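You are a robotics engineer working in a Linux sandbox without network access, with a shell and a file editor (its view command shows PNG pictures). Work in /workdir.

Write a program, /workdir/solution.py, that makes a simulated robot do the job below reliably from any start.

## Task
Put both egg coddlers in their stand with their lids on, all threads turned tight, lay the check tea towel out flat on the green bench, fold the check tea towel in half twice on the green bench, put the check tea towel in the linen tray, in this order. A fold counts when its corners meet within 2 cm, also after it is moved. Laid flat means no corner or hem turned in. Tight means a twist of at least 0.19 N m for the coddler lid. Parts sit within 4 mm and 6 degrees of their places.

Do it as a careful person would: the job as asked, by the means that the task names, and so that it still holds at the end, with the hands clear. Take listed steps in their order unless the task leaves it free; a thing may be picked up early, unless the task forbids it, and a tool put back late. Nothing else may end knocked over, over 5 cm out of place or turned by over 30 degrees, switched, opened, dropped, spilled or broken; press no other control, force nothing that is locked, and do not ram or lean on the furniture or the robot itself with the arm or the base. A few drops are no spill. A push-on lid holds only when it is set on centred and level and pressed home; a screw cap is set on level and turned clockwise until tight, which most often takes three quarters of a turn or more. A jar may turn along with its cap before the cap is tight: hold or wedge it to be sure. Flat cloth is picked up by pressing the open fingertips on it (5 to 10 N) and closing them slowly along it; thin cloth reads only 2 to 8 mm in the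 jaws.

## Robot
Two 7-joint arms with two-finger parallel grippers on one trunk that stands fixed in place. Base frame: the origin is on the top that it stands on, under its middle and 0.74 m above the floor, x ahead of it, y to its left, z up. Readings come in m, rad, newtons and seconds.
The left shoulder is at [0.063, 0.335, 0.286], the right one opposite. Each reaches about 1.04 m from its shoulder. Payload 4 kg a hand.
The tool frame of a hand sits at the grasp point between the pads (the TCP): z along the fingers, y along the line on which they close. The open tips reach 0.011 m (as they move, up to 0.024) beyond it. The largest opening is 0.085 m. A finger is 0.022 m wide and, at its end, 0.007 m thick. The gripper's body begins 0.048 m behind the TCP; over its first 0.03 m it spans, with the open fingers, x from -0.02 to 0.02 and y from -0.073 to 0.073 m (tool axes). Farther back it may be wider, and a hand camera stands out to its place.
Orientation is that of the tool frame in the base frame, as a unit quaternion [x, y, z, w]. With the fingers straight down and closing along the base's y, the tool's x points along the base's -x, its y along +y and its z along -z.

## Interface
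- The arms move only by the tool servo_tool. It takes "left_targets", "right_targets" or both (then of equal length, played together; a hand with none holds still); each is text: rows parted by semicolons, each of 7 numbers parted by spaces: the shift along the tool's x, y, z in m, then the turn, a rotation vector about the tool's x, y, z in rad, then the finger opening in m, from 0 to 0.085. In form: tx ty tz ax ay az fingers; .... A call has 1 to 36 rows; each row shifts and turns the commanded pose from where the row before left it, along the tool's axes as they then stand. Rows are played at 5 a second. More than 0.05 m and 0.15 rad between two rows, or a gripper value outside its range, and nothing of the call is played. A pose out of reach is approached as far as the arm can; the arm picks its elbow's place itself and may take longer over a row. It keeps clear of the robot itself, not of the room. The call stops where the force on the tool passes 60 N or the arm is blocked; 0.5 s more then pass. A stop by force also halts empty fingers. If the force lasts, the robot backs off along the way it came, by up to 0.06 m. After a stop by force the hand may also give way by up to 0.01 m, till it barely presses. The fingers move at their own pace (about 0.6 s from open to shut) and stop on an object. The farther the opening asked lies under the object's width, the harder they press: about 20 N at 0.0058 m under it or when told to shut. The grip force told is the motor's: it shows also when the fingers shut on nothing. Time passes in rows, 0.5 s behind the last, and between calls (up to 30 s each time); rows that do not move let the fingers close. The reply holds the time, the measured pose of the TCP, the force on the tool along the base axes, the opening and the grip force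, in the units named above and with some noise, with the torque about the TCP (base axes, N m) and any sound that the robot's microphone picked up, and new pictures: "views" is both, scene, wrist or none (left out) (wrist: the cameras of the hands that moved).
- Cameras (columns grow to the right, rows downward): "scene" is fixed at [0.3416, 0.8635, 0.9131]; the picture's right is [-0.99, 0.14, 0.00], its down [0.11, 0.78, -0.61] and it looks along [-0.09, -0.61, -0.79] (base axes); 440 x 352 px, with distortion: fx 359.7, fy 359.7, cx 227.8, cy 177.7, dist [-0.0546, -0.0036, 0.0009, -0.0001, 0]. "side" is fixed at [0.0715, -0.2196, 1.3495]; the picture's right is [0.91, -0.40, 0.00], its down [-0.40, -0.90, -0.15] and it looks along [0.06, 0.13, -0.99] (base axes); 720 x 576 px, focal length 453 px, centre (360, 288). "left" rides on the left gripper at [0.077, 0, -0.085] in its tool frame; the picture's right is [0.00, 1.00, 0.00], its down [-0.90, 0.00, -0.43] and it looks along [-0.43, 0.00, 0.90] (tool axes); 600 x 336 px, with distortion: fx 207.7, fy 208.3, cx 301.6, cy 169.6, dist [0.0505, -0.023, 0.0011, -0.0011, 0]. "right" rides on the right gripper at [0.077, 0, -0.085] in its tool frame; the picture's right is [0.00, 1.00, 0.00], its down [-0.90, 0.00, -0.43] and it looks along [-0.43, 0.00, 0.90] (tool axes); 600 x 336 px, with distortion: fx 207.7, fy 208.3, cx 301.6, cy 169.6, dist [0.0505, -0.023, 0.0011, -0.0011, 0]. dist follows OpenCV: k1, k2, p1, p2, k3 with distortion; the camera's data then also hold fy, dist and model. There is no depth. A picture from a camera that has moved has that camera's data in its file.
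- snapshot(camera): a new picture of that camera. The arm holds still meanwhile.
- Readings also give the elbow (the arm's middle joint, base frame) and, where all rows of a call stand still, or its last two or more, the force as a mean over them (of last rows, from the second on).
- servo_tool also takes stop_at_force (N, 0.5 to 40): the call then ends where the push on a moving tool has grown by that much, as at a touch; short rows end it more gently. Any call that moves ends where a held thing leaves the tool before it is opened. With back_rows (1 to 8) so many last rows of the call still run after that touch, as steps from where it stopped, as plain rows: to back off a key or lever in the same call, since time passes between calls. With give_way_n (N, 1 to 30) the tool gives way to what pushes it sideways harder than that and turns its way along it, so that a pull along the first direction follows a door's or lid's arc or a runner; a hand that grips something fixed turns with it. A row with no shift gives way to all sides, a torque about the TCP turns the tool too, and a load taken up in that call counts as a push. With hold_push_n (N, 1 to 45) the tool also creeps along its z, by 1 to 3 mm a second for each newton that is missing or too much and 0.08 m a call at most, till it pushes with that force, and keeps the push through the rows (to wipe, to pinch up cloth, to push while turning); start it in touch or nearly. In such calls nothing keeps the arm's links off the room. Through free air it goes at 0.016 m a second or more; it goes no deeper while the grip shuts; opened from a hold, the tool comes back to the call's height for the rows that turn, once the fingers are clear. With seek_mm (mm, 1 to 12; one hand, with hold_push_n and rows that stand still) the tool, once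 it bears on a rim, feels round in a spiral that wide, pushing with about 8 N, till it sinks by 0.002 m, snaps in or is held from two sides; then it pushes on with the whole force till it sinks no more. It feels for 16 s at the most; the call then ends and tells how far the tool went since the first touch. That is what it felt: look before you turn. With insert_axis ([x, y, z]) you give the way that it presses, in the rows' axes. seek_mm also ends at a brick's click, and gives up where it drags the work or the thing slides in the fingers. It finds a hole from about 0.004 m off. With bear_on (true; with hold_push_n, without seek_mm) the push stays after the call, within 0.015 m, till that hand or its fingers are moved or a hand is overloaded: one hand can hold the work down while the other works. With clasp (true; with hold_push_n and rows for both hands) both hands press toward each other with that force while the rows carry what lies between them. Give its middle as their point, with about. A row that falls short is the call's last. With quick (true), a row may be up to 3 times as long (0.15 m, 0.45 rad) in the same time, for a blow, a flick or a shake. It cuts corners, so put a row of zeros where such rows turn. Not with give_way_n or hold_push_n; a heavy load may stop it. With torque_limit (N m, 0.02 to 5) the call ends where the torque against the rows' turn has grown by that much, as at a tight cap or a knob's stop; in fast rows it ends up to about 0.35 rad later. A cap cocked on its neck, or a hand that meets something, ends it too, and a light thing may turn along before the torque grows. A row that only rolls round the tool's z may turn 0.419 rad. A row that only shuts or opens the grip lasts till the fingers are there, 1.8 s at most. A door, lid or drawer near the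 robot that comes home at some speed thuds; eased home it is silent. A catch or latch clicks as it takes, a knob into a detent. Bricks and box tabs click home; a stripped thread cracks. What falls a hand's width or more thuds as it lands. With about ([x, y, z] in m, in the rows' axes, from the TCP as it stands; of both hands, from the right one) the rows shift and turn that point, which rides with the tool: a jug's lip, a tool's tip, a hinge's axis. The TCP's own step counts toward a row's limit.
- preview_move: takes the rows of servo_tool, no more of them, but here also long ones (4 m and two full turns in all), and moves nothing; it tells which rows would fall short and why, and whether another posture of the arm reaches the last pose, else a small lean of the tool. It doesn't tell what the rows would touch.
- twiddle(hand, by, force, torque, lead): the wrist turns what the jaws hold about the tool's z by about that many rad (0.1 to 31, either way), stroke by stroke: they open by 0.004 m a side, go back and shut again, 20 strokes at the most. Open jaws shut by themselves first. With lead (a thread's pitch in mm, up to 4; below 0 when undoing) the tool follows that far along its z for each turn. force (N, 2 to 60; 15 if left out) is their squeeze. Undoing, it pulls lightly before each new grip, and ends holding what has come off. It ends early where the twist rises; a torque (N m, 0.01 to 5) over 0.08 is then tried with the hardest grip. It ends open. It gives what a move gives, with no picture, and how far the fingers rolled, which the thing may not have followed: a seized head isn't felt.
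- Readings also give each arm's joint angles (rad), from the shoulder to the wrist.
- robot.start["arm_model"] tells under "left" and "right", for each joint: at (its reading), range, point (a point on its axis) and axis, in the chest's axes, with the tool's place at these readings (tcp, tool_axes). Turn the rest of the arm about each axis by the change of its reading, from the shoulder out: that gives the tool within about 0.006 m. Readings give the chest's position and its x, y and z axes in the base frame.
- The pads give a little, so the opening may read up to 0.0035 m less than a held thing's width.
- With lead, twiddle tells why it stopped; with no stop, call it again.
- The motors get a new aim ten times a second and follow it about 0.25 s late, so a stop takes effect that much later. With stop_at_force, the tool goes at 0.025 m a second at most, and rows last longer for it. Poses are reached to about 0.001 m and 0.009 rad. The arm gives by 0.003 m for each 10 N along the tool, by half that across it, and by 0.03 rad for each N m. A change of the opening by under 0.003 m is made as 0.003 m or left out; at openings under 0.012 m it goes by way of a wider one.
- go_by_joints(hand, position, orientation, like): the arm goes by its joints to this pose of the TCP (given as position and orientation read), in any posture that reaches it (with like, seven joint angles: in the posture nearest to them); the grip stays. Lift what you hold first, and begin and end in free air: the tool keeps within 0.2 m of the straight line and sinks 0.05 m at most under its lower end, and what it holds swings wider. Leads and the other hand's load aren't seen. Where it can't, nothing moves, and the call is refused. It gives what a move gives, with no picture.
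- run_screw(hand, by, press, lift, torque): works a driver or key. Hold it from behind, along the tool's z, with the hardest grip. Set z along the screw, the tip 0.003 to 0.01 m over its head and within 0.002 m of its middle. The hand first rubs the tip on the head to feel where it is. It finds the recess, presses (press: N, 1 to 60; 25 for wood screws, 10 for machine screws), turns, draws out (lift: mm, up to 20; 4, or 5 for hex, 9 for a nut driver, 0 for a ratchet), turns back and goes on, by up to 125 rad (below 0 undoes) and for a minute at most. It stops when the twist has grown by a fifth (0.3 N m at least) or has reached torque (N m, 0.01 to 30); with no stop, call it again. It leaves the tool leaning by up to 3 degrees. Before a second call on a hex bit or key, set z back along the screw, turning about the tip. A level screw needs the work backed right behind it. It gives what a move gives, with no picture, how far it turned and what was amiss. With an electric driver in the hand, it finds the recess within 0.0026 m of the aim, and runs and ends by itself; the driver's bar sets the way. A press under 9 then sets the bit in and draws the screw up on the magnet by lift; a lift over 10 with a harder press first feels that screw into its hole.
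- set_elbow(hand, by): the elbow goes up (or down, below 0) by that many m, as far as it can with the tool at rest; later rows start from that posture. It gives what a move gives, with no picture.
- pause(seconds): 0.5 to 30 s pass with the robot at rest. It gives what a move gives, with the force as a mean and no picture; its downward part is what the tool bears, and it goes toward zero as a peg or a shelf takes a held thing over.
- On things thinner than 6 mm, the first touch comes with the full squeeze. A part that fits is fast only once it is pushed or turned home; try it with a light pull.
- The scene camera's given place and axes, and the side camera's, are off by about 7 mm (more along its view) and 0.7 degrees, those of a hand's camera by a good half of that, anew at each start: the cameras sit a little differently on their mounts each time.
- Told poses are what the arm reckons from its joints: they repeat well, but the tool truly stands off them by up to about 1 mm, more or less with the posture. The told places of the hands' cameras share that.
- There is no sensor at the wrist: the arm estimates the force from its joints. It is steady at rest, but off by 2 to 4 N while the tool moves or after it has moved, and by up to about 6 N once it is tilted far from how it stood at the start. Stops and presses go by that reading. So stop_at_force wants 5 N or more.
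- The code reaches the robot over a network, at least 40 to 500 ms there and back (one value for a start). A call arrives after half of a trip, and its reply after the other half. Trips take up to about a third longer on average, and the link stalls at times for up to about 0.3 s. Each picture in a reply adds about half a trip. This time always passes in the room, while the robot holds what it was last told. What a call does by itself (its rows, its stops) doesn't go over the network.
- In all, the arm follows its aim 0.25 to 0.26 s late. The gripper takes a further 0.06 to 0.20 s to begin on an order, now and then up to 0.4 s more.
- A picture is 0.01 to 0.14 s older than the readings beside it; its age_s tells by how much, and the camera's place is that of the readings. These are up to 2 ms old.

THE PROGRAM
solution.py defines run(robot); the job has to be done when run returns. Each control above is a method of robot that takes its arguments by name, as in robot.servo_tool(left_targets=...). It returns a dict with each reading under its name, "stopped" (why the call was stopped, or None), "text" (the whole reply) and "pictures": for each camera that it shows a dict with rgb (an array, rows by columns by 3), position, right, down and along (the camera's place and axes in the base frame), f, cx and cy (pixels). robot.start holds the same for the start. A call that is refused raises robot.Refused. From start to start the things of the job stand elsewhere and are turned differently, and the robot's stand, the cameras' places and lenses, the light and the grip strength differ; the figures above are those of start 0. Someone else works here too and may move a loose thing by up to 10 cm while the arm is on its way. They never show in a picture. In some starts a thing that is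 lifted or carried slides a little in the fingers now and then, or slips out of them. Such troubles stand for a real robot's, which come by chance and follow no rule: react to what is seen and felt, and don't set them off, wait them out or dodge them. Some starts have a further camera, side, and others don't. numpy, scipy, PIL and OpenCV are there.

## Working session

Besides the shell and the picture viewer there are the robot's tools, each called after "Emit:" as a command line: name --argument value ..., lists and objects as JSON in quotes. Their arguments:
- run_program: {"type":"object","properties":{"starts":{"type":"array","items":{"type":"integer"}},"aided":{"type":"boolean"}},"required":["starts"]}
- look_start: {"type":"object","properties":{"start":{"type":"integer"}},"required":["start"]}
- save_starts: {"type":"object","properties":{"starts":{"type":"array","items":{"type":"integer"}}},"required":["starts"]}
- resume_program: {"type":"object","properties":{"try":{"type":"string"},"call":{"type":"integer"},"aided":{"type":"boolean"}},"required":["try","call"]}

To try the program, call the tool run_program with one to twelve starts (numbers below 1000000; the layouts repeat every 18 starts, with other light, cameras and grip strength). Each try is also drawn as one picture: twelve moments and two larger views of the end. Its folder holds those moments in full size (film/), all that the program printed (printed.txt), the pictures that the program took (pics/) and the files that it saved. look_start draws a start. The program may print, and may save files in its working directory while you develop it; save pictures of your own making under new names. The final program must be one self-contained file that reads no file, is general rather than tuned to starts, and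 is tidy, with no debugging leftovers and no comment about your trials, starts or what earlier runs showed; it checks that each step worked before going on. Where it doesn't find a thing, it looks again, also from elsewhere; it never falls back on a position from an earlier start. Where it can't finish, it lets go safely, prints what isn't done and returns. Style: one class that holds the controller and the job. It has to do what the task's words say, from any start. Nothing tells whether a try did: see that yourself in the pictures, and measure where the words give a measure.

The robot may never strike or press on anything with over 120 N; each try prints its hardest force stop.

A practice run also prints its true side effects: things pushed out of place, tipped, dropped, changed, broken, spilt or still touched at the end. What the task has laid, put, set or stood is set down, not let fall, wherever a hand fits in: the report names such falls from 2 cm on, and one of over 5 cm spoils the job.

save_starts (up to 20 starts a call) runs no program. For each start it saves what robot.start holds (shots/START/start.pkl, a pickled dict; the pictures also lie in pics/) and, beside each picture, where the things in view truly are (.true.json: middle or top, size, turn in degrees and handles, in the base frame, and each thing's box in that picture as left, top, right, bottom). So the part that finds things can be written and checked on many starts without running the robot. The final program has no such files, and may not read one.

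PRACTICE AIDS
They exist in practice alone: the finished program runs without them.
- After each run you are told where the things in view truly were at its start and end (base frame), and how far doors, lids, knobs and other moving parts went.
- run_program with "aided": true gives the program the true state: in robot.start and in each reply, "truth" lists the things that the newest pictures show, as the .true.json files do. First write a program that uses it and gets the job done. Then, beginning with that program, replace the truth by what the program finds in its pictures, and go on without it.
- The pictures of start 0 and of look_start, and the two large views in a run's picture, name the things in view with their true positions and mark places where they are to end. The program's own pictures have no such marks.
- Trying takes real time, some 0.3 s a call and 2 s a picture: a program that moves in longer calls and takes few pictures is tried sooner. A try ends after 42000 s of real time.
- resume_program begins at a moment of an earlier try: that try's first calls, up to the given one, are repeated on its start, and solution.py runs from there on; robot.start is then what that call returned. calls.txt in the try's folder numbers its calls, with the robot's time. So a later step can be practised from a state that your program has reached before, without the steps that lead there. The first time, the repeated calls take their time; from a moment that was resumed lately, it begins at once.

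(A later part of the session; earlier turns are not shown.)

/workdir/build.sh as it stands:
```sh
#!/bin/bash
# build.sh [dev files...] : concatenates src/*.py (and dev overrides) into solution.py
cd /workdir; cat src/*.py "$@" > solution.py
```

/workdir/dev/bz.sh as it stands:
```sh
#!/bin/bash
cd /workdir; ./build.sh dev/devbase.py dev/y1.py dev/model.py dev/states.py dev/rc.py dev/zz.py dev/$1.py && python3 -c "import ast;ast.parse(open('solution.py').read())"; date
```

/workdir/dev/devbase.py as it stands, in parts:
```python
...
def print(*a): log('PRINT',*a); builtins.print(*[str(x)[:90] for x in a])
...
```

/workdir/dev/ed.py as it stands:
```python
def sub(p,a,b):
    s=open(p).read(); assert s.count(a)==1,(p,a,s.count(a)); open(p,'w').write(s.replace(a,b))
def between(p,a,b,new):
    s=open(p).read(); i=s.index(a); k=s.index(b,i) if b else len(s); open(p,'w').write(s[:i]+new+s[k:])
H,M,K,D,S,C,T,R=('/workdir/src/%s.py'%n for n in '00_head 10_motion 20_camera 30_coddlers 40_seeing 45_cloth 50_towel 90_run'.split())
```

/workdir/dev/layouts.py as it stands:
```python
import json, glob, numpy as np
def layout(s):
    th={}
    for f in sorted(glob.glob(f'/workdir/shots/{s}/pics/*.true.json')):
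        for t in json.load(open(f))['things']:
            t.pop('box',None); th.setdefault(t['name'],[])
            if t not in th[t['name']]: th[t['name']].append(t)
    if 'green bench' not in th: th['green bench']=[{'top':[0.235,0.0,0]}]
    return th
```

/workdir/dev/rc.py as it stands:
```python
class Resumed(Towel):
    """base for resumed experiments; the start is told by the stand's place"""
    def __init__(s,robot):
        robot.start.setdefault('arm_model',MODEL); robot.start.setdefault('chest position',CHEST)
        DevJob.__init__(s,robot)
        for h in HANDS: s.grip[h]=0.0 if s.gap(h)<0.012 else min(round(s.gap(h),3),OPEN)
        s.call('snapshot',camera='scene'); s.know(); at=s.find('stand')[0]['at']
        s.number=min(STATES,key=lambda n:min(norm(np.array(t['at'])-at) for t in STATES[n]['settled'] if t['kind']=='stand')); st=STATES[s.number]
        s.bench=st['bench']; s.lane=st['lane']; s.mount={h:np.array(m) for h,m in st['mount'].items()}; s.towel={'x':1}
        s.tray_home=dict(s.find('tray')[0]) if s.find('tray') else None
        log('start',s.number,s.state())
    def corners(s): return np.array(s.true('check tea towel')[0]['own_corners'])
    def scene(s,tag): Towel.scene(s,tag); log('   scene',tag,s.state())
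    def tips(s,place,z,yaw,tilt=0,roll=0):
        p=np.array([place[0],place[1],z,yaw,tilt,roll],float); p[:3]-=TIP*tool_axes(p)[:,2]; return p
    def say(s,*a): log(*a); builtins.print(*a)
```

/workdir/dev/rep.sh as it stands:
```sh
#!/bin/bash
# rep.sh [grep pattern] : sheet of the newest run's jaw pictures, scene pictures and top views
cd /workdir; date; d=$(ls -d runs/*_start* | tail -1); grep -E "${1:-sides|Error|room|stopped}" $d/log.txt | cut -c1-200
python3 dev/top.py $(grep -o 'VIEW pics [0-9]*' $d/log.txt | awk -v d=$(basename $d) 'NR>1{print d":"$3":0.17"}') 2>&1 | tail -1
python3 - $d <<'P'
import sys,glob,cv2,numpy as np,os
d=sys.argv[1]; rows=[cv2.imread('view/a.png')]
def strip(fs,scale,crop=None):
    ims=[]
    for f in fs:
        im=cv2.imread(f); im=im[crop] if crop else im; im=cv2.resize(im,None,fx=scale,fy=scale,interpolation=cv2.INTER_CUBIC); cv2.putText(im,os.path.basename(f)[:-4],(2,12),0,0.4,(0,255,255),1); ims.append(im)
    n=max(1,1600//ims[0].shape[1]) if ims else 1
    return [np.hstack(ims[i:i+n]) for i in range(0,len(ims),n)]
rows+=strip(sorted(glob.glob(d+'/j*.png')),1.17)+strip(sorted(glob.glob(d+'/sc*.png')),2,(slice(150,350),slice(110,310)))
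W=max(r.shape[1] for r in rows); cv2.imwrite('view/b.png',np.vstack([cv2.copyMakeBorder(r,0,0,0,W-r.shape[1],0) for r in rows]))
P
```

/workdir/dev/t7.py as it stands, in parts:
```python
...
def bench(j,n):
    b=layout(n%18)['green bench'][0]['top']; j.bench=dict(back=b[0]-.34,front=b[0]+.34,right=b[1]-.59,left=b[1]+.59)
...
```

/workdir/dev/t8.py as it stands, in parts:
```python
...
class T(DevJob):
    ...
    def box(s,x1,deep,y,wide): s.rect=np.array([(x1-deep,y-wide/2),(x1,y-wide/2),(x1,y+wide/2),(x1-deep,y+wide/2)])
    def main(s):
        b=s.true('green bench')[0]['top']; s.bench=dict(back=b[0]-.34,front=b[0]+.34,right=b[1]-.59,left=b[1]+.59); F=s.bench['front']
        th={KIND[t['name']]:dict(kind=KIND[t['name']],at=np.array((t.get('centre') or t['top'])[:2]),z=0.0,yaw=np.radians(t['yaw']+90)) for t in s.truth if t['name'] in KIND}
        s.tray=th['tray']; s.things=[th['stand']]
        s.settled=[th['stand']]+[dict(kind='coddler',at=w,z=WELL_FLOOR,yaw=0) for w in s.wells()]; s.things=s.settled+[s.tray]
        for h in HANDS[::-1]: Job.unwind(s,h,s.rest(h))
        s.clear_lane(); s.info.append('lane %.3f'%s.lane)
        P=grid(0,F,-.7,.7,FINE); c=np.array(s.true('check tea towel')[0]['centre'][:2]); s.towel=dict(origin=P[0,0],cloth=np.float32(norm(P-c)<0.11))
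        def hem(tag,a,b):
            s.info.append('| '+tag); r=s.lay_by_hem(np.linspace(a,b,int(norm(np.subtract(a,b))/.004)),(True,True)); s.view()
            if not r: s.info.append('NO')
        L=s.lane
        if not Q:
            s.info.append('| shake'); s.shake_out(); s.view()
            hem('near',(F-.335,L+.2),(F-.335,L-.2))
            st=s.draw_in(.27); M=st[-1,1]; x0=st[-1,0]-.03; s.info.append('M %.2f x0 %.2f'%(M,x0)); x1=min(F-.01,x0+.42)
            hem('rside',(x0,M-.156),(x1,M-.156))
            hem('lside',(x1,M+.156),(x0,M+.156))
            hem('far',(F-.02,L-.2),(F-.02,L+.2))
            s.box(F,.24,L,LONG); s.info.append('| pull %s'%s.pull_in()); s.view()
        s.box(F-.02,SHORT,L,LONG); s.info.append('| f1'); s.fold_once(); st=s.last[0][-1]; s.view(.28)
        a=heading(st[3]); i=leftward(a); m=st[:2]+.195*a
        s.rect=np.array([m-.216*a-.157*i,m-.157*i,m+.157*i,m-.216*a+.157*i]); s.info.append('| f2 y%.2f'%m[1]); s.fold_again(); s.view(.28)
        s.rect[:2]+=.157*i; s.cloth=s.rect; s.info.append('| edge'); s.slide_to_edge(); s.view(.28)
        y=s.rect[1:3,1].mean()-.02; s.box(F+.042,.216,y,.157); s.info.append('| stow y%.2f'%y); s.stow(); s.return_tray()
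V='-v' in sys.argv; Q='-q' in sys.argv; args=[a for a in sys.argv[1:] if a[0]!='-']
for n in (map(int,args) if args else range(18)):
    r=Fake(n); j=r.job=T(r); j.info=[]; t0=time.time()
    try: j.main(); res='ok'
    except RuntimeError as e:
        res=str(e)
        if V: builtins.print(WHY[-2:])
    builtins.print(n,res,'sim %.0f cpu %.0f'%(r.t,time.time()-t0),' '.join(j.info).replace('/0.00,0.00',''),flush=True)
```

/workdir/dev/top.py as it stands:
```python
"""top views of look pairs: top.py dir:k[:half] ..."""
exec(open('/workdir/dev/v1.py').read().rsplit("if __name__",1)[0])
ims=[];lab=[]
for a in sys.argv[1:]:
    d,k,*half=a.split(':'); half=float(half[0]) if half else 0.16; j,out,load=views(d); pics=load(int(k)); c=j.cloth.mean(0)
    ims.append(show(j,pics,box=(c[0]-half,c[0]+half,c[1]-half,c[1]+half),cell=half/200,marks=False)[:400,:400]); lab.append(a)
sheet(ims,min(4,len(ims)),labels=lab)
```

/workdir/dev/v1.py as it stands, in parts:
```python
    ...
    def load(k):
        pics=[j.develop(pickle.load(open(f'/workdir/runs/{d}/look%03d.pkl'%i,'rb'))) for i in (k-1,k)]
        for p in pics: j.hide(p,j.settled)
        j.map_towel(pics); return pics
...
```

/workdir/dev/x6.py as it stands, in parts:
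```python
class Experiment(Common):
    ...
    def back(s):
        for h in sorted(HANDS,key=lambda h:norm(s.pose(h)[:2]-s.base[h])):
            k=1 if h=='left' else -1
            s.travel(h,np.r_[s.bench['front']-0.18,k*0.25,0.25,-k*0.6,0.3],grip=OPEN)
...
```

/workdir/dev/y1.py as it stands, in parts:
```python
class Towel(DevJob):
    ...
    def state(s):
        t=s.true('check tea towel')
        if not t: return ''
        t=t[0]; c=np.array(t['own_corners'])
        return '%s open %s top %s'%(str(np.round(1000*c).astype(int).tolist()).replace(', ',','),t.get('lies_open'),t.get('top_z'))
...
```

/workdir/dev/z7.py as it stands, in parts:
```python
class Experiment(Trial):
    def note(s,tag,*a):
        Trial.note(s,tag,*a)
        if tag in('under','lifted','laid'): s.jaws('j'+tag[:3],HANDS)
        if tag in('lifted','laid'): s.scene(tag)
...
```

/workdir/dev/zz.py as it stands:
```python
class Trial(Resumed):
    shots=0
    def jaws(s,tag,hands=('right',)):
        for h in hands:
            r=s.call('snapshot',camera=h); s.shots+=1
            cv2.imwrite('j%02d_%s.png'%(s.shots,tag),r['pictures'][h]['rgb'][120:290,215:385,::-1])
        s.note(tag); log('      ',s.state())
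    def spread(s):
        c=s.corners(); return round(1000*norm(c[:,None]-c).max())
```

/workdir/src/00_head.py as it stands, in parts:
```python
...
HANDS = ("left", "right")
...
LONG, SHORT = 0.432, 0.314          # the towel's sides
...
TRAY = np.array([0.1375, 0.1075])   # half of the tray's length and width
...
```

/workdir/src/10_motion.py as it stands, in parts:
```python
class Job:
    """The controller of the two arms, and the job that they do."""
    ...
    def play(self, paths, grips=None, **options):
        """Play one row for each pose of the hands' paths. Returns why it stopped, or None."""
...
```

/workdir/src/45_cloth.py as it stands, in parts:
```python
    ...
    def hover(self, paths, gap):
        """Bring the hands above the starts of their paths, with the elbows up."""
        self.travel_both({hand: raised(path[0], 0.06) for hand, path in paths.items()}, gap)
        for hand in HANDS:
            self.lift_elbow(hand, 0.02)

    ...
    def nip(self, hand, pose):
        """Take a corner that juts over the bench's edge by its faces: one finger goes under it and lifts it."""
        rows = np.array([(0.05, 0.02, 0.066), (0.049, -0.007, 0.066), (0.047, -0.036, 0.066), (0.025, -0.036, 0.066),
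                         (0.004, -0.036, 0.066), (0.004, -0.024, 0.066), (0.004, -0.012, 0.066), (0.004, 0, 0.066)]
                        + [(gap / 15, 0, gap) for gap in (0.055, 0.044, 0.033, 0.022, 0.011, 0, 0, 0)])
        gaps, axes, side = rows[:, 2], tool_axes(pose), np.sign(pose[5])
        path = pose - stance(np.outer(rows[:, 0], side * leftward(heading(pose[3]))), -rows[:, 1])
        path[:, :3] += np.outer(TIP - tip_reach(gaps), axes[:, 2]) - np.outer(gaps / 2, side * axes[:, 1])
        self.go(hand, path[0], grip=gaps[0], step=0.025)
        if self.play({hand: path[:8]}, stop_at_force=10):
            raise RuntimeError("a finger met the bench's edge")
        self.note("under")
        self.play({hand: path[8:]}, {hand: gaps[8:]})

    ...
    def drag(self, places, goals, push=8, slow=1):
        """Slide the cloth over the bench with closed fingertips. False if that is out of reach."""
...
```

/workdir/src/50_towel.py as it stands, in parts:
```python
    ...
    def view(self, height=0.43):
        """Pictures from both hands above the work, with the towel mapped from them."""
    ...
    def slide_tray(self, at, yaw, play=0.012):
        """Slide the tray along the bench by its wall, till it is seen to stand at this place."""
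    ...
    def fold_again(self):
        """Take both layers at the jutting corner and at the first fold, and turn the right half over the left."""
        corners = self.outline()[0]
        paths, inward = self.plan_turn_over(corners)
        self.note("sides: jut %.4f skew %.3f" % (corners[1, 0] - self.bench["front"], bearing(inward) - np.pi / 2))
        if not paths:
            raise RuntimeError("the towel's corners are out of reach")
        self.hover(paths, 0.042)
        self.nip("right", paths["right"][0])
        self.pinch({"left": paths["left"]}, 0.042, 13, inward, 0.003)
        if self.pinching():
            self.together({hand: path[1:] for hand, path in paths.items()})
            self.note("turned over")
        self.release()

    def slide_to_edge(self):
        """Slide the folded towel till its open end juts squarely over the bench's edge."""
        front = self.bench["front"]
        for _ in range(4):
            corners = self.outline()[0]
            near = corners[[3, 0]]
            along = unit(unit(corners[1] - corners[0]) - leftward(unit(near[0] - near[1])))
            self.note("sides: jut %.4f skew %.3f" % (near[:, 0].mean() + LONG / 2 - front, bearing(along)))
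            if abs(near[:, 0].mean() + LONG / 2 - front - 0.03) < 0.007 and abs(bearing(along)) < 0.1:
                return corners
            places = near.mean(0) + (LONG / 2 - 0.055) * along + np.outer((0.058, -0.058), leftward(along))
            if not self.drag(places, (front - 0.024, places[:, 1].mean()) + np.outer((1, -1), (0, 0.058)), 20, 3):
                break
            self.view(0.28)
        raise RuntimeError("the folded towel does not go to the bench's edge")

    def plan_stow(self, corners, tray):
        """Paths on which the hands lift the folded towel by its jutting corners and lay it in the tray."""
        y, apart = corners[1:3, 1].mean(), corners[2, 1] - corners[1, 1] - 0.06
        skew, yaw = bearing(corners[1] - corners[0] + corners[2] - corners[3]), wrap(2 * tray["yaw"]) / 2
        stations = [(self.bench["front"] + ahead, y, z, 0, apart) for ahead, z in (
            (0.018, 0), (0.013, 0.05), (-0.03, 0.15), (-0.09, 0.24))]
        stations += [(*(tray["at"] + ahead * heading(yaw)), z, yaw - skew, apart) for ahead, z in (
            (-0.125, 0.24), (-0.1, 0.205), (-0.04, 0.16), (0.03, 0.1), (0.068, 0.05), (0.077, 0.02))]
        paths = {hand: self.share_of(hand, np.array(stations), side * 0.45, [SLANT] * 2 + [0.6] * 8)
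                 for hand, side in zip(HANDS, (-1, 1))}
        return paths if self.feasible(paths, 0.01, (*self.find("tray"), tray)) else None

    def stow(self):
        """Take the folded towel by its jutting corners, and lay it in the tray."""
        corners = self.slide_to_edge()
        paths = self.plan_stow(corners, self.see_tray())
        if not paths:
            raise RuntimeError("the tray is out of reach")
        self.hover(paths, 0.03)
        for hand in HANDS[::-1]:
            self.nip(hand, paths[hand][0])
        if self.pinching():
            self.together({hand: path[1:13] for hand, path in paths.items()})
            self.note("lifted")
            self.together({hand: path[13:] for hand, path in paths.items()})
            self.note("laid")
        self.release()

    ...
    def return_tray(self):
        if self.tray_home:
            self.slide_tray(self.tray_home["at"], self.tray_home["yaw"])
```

Emit:
resume_program --try "032_start26" --call 115 --aided true

```text
start 26: the program ran to its end; ended at 297 s after 16 calls; force stops 0; side effects: dry towel is still touched; picture: runs/034_start26/film.png
truly, at the start (base frame, m): coddler stand middle [0.251, 0.275, 0.01], turned -127.0 degrees; egg coddler middle [0.326, 0.482, 0.029], turned 47.0 degrees; egg coddler middle [0.178, 0.399, 0.029], turned -104.0 degrees; coddler lid middle [0.496, 0.233, 0.018], turned -57.0 degrees; coddler lid middle [0.399, 0.378, 0.018], turned 52.0 degrees; check tea towel middle [0.371, 0.056, 0.017], its own corners [[0.386, 0.178, 0.003], [0.307, 0.142, 0.001], [0.237, 0.003, 0.003], [0.506, -0.045, 0.001]], 31% lying open; green bench top [0.235, 0.05, 0.0], turned 90.0 degrees; dry tray top [0.313, -0.266, 0.006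], turned 75.0 degrees; linen tray middle [0.313, -0.266, 0.015], turned 75.0 degrees
truly, at the end (base frame, m): coddler stand middle [0.251, 0.275, 0.01], turned -127.0 degrees; egg coddler middle [0.326, 0.482, 0.029], turned 47.0 degrees; egg coddler middle [0.178, 0.399, 0.029], turned -104.0 degrees; coddler lid middle [0.496, 0.233, 0.018], turned -57.0 degrees; coddler lid middle [0.399, 0.378, 0.018], turned 52.0 degrees; check tea towel middle [0.503, 0.067, 0.004], its own corners [[0.607, 0.139, -0.001], [0.598, 0.138, -0.006], [0.601, 0.142, -0.005], [0.607, 0.14, -0.005]], 26% lying open; green bench top [0.235, 0.05, 0.0], turned 90.0 degrees; dry tray top [0.423, -0.406, 0.006], turned 90.0 degrees
FAILED ip(hand, paths[hand][0])
    ~~~~~~~~^^^^^^^^^^^^^^^^^^^^^^
  File "solution.py", line 1256, in nip
    raise RuntimeError("a finger met the bench's edge")
RuntimeError: a finger met the bench's edge
```

```bash
cd /workdir; dev/rep.sh 'sides|Error|stopped|under|lifted|laid|pressed|VIEW|open|^ ?\[ ?\[? ?0'
```

```text
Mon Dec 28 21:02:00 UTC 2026
start 26 [[529,154,9],[522,150,1],[524,155,3],[532,155,4]] open 0.26 top 0.021
[3] 268s VIEW pics 2 [[529,154,9],[522,150,1],[524,155,3],[532,155,4]] open 0.26 top 0.021
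   sides: jut -0.0188 skew 0.286
[6] 279s pressed [ 0.55   0.131  0.028  0.004  0.002 -0.156] 0.0000 F[-7.  1. 20.] [0.55  0.018 0.027 0.005 0.01  0.156] 0.0000 F[-5. -1. 20.]
[10] 284s VIEW pics 4 [[607,139,-1],[598,138,-7],[601,142,-5],[607,140,-5]] open 0.26 top 0.022
   sides: jut 0.0312 skew 0.014
[13] 286s VIEW pics 6 [[607,139,-1],[598,138,-7],[601,142,-5],[607,140,-5]] open 0.26 top 0.022
  [16] stopped: stopped in row 7 (right hand): the force on the tool changed by as much as was asked; the commanded pose now l
    raise RuntimeError("a finger met the bench's edge")
RuntimeError: a finger met the bench's edge
```

View /workdir/view/b.png

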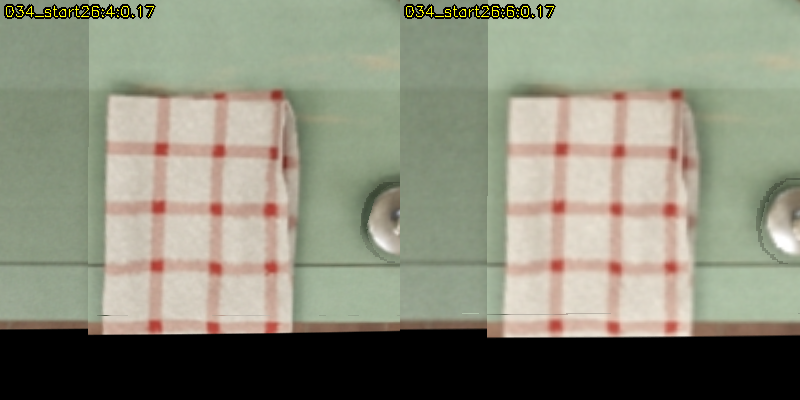

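```bash
cd /workdir; cat runs/034_start26/log.txt | head -12 | cut -c1-300; tail -4 runs/034_start26/calls.txt; ls runs/034_start26 runs/034_start26/film; python3 -c "
import pickle;print(pickle.load(open('runs/034_start26/state.pkl','rb'))['bench'])"; cat dev/states.py | cut -c1-200; grep -h -A12 '"green bench"' shots/8/pics/*scene.true.json shots/8/*scene*.true.json 2>/dev/null | tr -d ' \n' | cut -c1-400
```

```text
start 26 [[529,154,9],[522,150,1],[524,155,3],[532,155,4]] open 0.26 top 0.021
[3] 268s VIEW pics 2 [[529,154,9],[522,150,1],[524,155,3],[532,155,4]] open 0.26 top 0.021
  ACT stow
   sides: jut -0.0188 skew 0.286
  ACT drag
[6] 279s pressed [ 0.55   0.131  0.028  0.004  0.002 -0.156] 0.0000 F[-7.  1. 20.] [0.55  0.018 0.027 0.005 0.01  0.156] 0.0000 F[-5. -1. 20.]
[10] 284s VIEW pics 4 [[607,139,-1],[598,138,-7],[601,142,-5],[607,140,-5]] open 0.26 top 0.022
   sides: jut 0.0312 skew 0.014
[13] 286s VIEW pics 6 [[607,139,-1],[598,138,-7],[601,142,-5],[607,140,-5]] open 0.26 top 0.022
   tray [ 0.4205 -0.4061] -0.1 tray [-2.5 -0.1] (0.64) 0.0
  [16] stopped: stopped in row 7 (right hand): the force on the tool changed by as much as was asked; the commanded pose now l
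Traceback (most recent call last):
128 286.1 s snapshot
129 290.5 s servo_tool
130 291.5 s servo_tool
131 297.2 s servo_tool
runs/034_start26:
calls.txt
film
film.png
log.txt
look001.pkl
look002.pkl
look003.pkl
look004.pkl
look005.pkl
look006.pkl
pics
printed.txt
solution.py
state.pkl

runs/034_start26/film:
00_268s.png
01_268s.png
02_268s.png
03_268s.png
04_268s.png
05_268s.png
06_284s.png
07_284s.png
08_284s.png
09_284s.png
10_297s.png
11_297s.png
{'back': -0.10699999999999976, 'front': 0.5730000000000003, 'right': -0.5399999999999998, 'left': 0.6400000000000012}
STATES={26: {'bench': {'back': -0.10699999999999976, 'front': 0.5730000000000003, 'right': -0.5399999999999998, 'left': 0.6400000000000012}, 'mount': {'left': [0.002363543853528455, 0.0010781421853619
{"time_s":0.0,"things":[{"name":"coddlerstand","centre":[0.251,0.275,0.01],"size":[0.072,0.144,0.02],"yaw":-127.0,"tilt":0,"foot_top_z":[0.0,0.02],"box":[256,175,280,204]},{"name":"eggcoddler","centre":[0.326,0.482,0.029],"size":[0.054,0.053,0.058],"yaw":47.0,"tilt":0,"foot_top_z":[0.0,0.058],"box":[318,179,334,198]},{"name":"eggcoddler","centre":[0.178,0.399,0.029],"size":[0.054,0.053,0.058],"yaw
```

View /workdir/runs/034_start26/film.png

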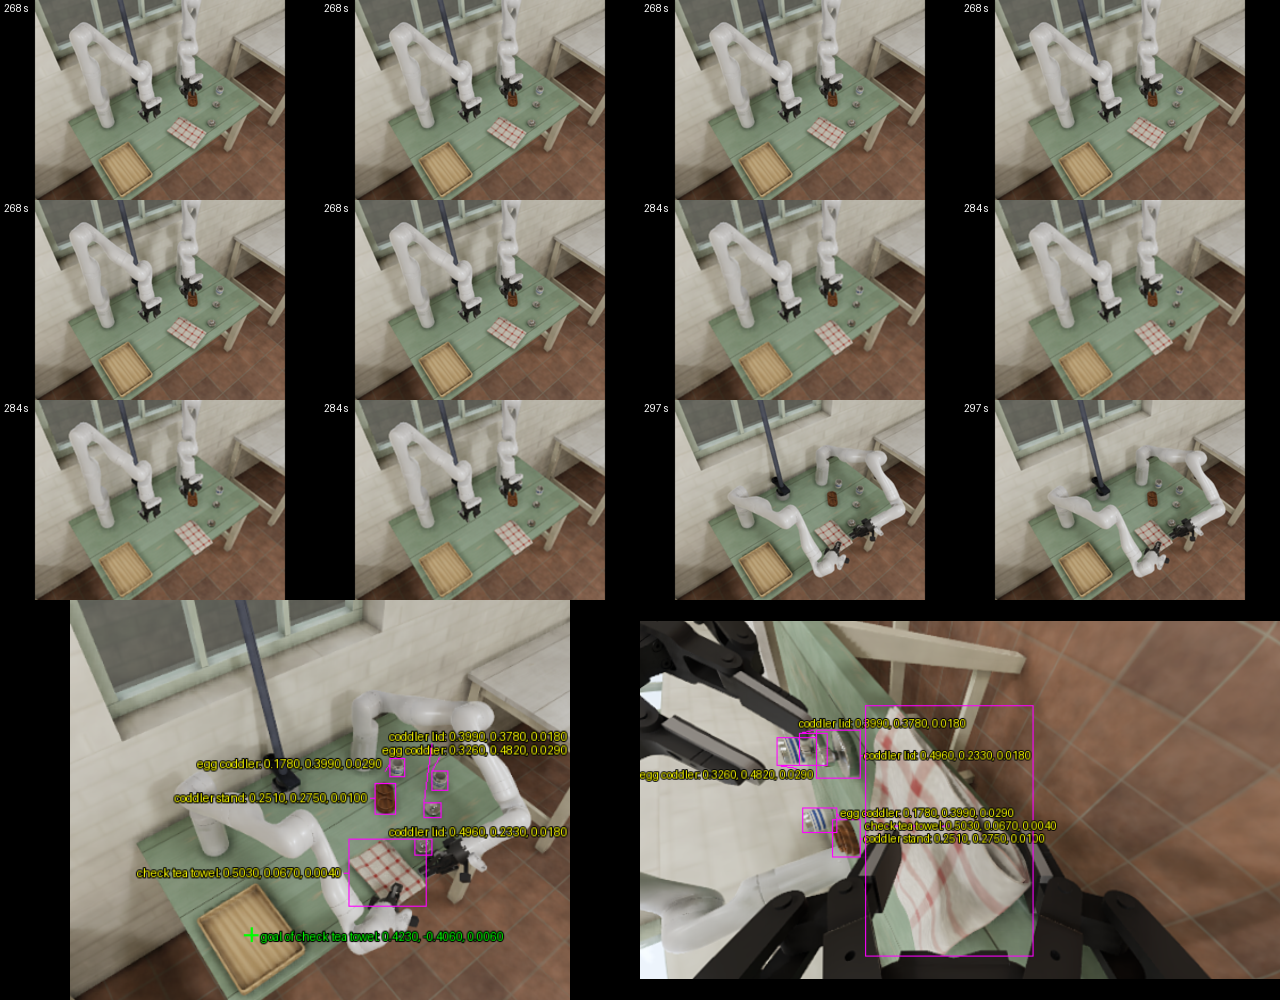

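```bash
cd /workdir; cat > /tmp/e.py <<'E'
exec(open('/workdir/dev/ed.py').read())
sub(C,'''        if self.play({hand: path[:8]}, stop_at_force=10):
            raise RuntimeError("a finger met the bench's edge")
        self.note("under")
''','''        if self.play({hand: path[:5]}, stop_at_force=14):
            raise RuntimeError("a finger met the bench's edge")
        self.note("low")
        self.play({hand: path[5:7]})
        self.note("mid")
        self.play({hand: path[7:8]})
        self.note("under")
''')
E
python3 /tmp/e.py; dev/bz.sh z7
```

```text
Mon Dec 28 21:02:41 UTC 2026
```

Emit:
resume_program --try "032_start26" --call 115 --aided true

```text
start 26: the program ran to its end; ended at 334 s after 45 calls; force stops 0; side effects: none; picture: runs/035_start26/film.png
truly, at the start (base frame, m): coddler stand middle [0.251, 0.275, 0.01], turned -127.0 degrees; egg coddler middle [0.326, 0.482, 0.029], turned 47.0 degrees; egg coddler middle [0.178, 0.399, 0.029], turned -104.0 degrees; coddler lid middle [0.496, 0.233, 0.018], turned -57.0 degrees; coddler lid middle [0.399, 0.378, 0.018], turned 52.0 degrees; check tea towel middle [0.371, 0.056, 0.017], its own corners [[0.386, 0.178, 0.003], [0.307, 0.142, 0.001], [0.237, 0.003, 0.003], [0.506, -0.045, 0.001]], 31% lying open; green bench top [0.235, 0.05, 0.0], turned 90.0 degrees; dry tray top [0.313, -0.266, 0.006], turned 75.0 degrees; linen tray middle [0.313, -0.266, 0.015], turned 75.0 degrees
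truly, at the end (base frame, m): coddler stand middle [0.251, 0.275, 0.01], turned -127.0 degrees; egg coddler middle [0.326, 0.482, 0.029], turned 47.0 degrees; egg coddler middle [0.178, 0.399, 0.029], turned -104.0 degrees; coddler lid middle [0.496, 0.233, 0.018], turned -57.0 degrees; coddler lid middle [0.399, 0.378, 0.018], turned 52.0 degrees; check tea towel middle [0.432, -0.405, 0.012], its own corners [[0.529, -0.334, 0.013], [0.518, -0.332, 0.007], [0.519, -0.326, 0.009], [0.526, -0.329, 0.012]], 25% lying open; green bench top [0.235, 0.05, 0.0], turned 90.0 degrees; dry tray top [0.423, -0.406, 0.006], turned 90.0 degrees
stow False 13 [[529,-334,13],[518,-332,7],[519,-326,9],[526,-329,12]] open 0.25 top 0.035
```

```bash
cd /workdir; dev/rep.sh 'sides|Error|stopped|s low|s mid|under|lifted|laid|pressed|VIEW|open|^ ?\[ ?\[? ?0'
```

```text
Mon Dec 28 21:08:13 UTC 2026
start 26 [[529,154,9],[522,150,1],[524,155,3],[532,155,4]] open 0.26 top 0.021
[3] 268s VIEW pics 2 [[529,154,9],[522,150,1],[524,155,3],[532,155,4]] open 0.26 top 0.021
   sides: jut -0.0188 skew 0.287
[6] 279s pressed [ 0.551  0.132  0.028  0.006 -0.    -0.158] 0.0000 F[-7.  2. 20.] [0.549 0.017 0.027 0.002 0.004 0.156] 0.0000 F[-7. -0. 20.]
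[10] 283s VIEW pics 4 [[608,138,-1],[599,137,-7],[602,141,-5],[609,139,-6]] open 0.26 top 0.021
   sides: jut 0.0307 skew -0.014
[13] 285s VIEW pics 6 [[608,138,-1],[599,137,-7],[602,141,-5],[609,139,-6]] open 0.26 top 0.021
[16] 295s low [ 0.601  0.133  0.082 -0.447  0.001 -0.87 ] 0.0304 F[-0.  0.  0.] [0.591 0.012 0.008 0.447 0.005 0.869] 0.0664 F[1. 0. 2.]
[17] 296s mid [ 0.601  0.133  0.082 -0.447  0.001 -0.87 ] 0.0304 F[-0.  0.  0.] [0.591 0.015 0.028 0.452 0.007 0.864] 0.0664 F[ 4.  3. -2.]
[18] 297s under [ 0.601  0.133  0.082 -0.447  0.001 -0.87 ] 0.0304 F[-0.  0.  0.] [ 0.588  0.014  0.045  0.455 -0.011  0.874] 0.0660 F[-1.  2.  1.]
       [[608,137,0],[599,137,-6],[602,141,-5],[609,139,-5]] open 0.26 top 0.034
[23] 306s low [ 0.59   0.113  0.006 -0.448  0.003 -0.867] 0.0668 F[ 2.  2. -0.] [ 0.6   -0.008  0.023  0.445 -0.004  0.873] 0.0064 F[-1.  2.  2.]
[24] 307s mid [ 0.59   0.111  0.029 -0.447  0.01  -0.868] 0.0672 F[ 7. -1. -1.] [ 0.6   -0.008  0.023  0.445 -0.004  0.875] 0.0064 F[-1.  2.  2.]
[25] 308s under [ 0.588  0.114  0.044 -0.456 -0.01  -0.874] 0.0664 F[-0. -1. -1.] [ 0.6   -0.008  0.023  0.445 -0.004  0.873] 0.0064 F[-1.  2.  2.]
       [[611,127,26],[600,132,19],[601,135,24],[610,132,25]] open 0.26 top 0.026
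[29] 314s lifted [ 0.488  0.128  0.264 -0.441 -0.001 -0.6  ] 0.0044 F[-1. -3.  1.] [ 0.488 -0.002  0.266  0.452  0.004  0.595] 0.0064 F[-1.  4. -1.]
       [[499,122,266],[491,124,258],[490,128,265],[498,125,267]] open 0.08 top 0.27
   scene lifted [[499,122,266],[491,124,258],[490,128,265],[498,125,267]] open 0.08 top 0.27
[34] 324s laid [ 0.498 -0.339  0.044 -0.404  0.056 -0.65 ] 0.0044 F[ 0. -2.  1.] [ 0.506 -0.47   0.044  0.498 -0.004  0.602] 0.0064 F[-2.  4.  1.]
       [[509,-343,48],[501,-342,39],[500,-337,46],[508,-340,49]] open 0.22 top 0.049
   scene laid [[509,-343,48],[501,-342,39],[500,-337,46],[508,-340,49]] open 0.22 top 0.049
[42] 332s VIEW pics 8 [[529,-334,13],[518,-332,7],[519,-326,9],[526,-329,12]] open 0.25 top 0.035
[45] 334s VIEW pics 10 [[529,-334,13],[518,-332,7],[519,-326,9],[526,-329,12]] open 0.25 top 0.035
   sides [-0.0069  0.0237 -0.0073  0.022 ] stray 0.0138
stow False 13 [[529,-334,13],[518,-332,7],[519,-326,9],[526,-329,12]] open 0.25 top 0.035
```

View /workdir/view/b.png

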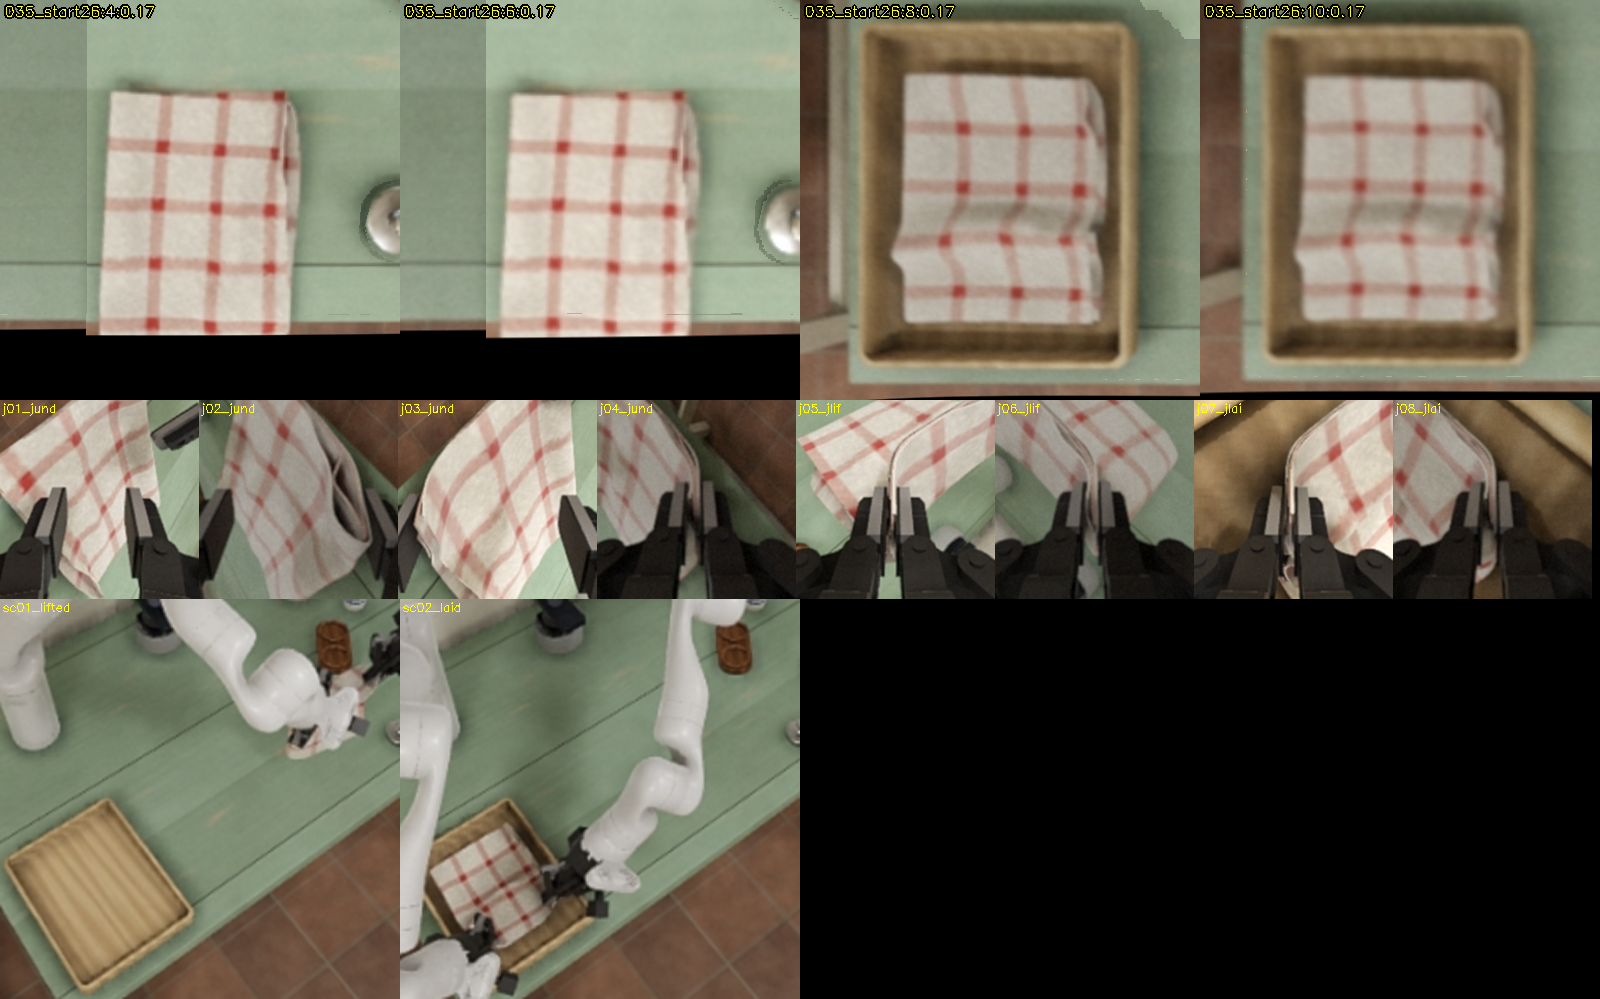

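```bash
cd /workdir
cat > /tmp/e.py <<'E'
exec(open('/workdir/dev/ed.py').read())
sub(C,'''        self.note("low")
        self.play({hand: path[5:7]})
        self.note("mid")
        self.play({hand: path[7:8]})
        self.note("under")
        self.play({hand: path[8:]}, {hand: gaps[8:]})
''','''        self.play({hand: path[5:]}, {hand: gaps[5:]})
        self.note("nipped")
''')
sub(T,'front - 0.03) < 0.007','front - 0.033) < 0.007')
sub(T,'(LONG / 2 - 0.055) * along','(LONG / 2 - 0.058) * along')
sub(T,'(0.018, 0), (0.013, 0.05)','(0.022, 0), (0.016, 0.05)')
sub(T,'(-0.125, 0.24), (-0.1, 0.205), (-0.04, 0.16), (0.03, 0.1), (0.068, 0.05), (0.077, 0.02)','(-0.145, 0.24), (-0.125, 0.205), (-0.06, 0.16), (0.025, 0.1), (0.075, 0.05), (0.088, 0.02)')
sub(T,'''        if not paths:
            raise RuntimeError("the tray is out of reach")
''','''        if not paths:
            self.slide_tray(np.array([self.bench["front"] - 0.12, corners[:, 1].min() - TRAY[1] - 0.05]), 0, 0.02)
            self.lane_clear = False
            return
''')
sub(T,'''        self.hover(paths, 0.03)
        for hand in HANDS[::-1]:''','''        self.hover(paths, 0.03)
        self.lane_clear = False
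        for hand in HANDS[::-1]:''')
Y='/workdir/dev/t8.py'
between(Y,"s.info.append('| edge')","V='-v'","""s.info.append('| edge')
        def moved(a,b,*r):
            ok=Job.drag(s,a,b,*r); s.box(F+.033,.216,b[:,1].mean(),.157); s.cloth=s.rect; s.info.append('y%.2f'%b[:,1].mean()); return ok
        s.drag=moved; s.lane_clear=True
        for _ in range(3):
            s.done=False; s.stow(); s.view(.28)
            if s.done: break
        else: s.info.append('NO STOW')
        s.return_tray()
    def release(s): s.done=True; Job.release(s)
""")
E
python3 /tmp/e.py; ./build.sh dev/devbase.py;  python3 dev/t8.py -q 2>&1 | sed 's/ sim .*| edge//' | cut -c1-220; python3 dev/t8.py -q -v 6 | cut -c1-500; python3 -c "
import sys; sys.path.insert(0,'dev')
from layouts import layout
for n in range(18):
    L=layout(n); print(n,L['green bench'][0]['top'],L['green bench'][0].get('size'),L['coddler stand'][0]['centre'][:2],L['coddler stand'][0]['yaw'],L['dry tray'][0]['top'][:2],L['dry tray'][0]['yaw'])"
```

```text
0 ok other@12/25 0.009 y0.08 other@16/37 0.010
1 ok other@12/25 0.009 y-0.01 bench@0/37 0.021 tray(0.28,-0.39 t0.00)
2 ok other@12/25 0.009 y0.08 bench@0/37 0.021 tray(0.29,-0.33 t0.00)
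3 ok other@12/25 0.009 y-0.02 bench@0/37 0.021 tray(0.34,-0.37 t0.00)
4 ok other@12/25 0.009 y0.01 bench@0/37 0.021 tray(0.34,-0.41 t0.00)
5 ok other@12/25 0.009 y0.07 bench@0/37 0.021 tray(0.40,-0.30 t0.00)
6 the hands find no free way sim 90 cpu 3 tray(0.42,-0.52 t0.00) lane -0.140 | f1 24 | f2 y-0.10 other@12/13 -0.003 elbow@0/13 0.011 X U U X
7 ok other@12/25 0.009 y0.08 miss@13/37 -0.011 tray(0.45,-0.15 t0.00) bench@0/37 0.021 tray(0.30,-0.43 t0.00)
8 ok other@12/25 0.009 y0.07 bench@0/37 0.021 tray(0.31,-0.27 t0.00)
9 ok other@12/25 0.009 y0.07 bench@0/37 0.021 tray(0.38,-0.29 t0.00)
10 ok other@12/25 0.009 y0.08 other@16/37 -0.015 tray(0.45,-0.15 t0.00) bench@0/37 0.021 tray(0.30,-0.41 t0.00)
11 ok other@12/25 0.009 y0.08 bench@0/37 0.021 tray(0.37,-0.27 t0.00)
12 ok other@12/25 0.009 y0.02 bench@0/37 0.021 tray(0.34,-0.34 t0.00)
13 ok other@12/25 0.009 y-0.02 bench@0/37 0.021 X U U tray(0.35,-0.33 t0.00)
14 ok other@12/25 0.009 y0.12 bench@0/37 0.021 tray(0.24,-0.10 t0.00)
15 ok other@12/25 0.009 y0.07 bench@0/37 0.021 tray(0.29,-0.41 t0.00)
16 ok other@12/25 0.009 y0.12 bench@0/37 0.021 tray(0.29,-0.18 t0.00)
17 ok other@12/25 0.009 y0.07 miss@13/37 0.020 tray(0.30,-0.41 t0.00)
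['| f2 y-0.10', 'other@12/13 -0.003', 'elbow@0/13 0.011', 'X'] [('left', ['elbow@18/24 -0.026', 'elbow@18/24 -0.026', 'elbow@18/24 -0.026']), ('right', ['other@11/24 -0.007', 'other@18/24 0.018', 'other@13/24 -0.015'])]
['X', 'U', 'U', 'X'] [('left', ['elbow@18/24 -0.027', 'elbow@18/24 -0.027', 'elbow@17/24 -0.034']), ('right', ['other@16/24 0.044', 'other@18/24 0.043', 'other@16/24 0.040'])]
[('left', ['elbow@18/24 -0.027', 'elbow@18/24 -0.027', 'elbow@17/24 -0.034', 'elbow@18/24 -0.027', 'elbow@18/24 -0.027', 'elbow@18/24 -0.027', 'miss@16/24 -0.159', 'miss@16/24 -0.102', 'elbow@18/24 -0.027', 'elbow@17/24 -0.038', 'elbow@18/24 -0.026', 'miss@16/24 -0.123', 'elbow@17/24 -0.031', 'elbow@18/24 -0.026', 'miss@15/24 -0.095', 'miss@16/24 -1.071', 'elbow@15/24 -0.046', 'miss@14/24 -1.014', 'elbow@18/24 -0.027', 'elbow@18/24 -0.027', 'elbow@18/24 -0.027', 'miss@14/24 -0.706', 'elbow@18/24
6 the hands find no free way sim 90 cpu 3 tray(0.42,-0.52 t0.00) lane -0.140 | f1 24 | f2 y-0.10 other@12/13 -0.003 elbow@0/13 0.011 X U U X
0 [0.235, -0.05, 0.0] [1.18, 0.68] [0.172, 0.228] -160.0 [0.339, -0.406] 116.0
1 [0.185, -0.05, 0.0] [1.18, 0.68] [0.287, 0.205] 6.0 [0.276, -0.392] 78.0
2 [0.185, 0.0, 0.0] [1.18, 0.68] [0.307, 0.481] -20.0 [0.289, -0.333] 91.0
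3 [0.185, -0.05, 0.0] [1.18, 0.68] [0.233, 0.194] -174.0 [0.335, -0.372] 68.0
4 [0.185, -0.05, 0.0] [1.18, 0.68] [0.195, 0.207] -172.0 [0.335, -0.413] 78.0
5 [0.235, 0.0, 0] None [0.173, 0.091] -104.0 [0.399, -0.305] 78.0
6 [0.235, -0.05, 0.0] [1.18, 0.68] [0.388, 0.156] -58.0 [0.391, -0.386] 62.0
7 [0.235, -0.05, 0.0] [1.18, 0.68] [0.317, 0.423] -25.0 [0.297, -0.435] 76.0
8 [0.235, 0.05, 0.0] [1.18, 0.68] [0.251, 0.275] -127.0 [0.313, -0.266] 75.0
9 [0.235, 0.0, 0.0] [1.18, 0.68] [0.445, 0.294] -162.0 [0.378, -0.295] 89.0
10 [0.235, -0.05, 0.0] [1.18, 0.68] [0.149, 0.109] -48.0 [0.301, -0.405] 110.0
11 [0.235, 0.0, 0.0] [1.18, 0.68] [0.315, 0.295] 90.0 [0.367, -0.272] 86.0
12 [0.185, -0.05, 0.0] [1.18, 0.68] [0.24, 0.231] -18.0 [0.341, -0.342] 93.0
13 [0.235, 0.0, 0.0] [1.18, 0.68] [0.338, 0.19] 159.0 [0.347, -0.326] 75.0
14 [0.135, 0.2, 0.0] [1.18, 0.68] [0.335, 0.437] 76.0 [0.244, -0.099] 83.0
15 [0.235, 0.0, 0.0] [1.18, 0.68] [0.201, 0.205] -16.0 [0.287, -0.413] 97.0
16 [0.135, 0.2, 0.0] [1.18, 0.68] [0.036, 0.636] 49.0 [0.294, -0.182] 97.0
17 [0.185, -0.05, 0.0] [1.18, 0.68] [0.174, 0.094] -15.0 [0.299, -0.41] 58.0
```

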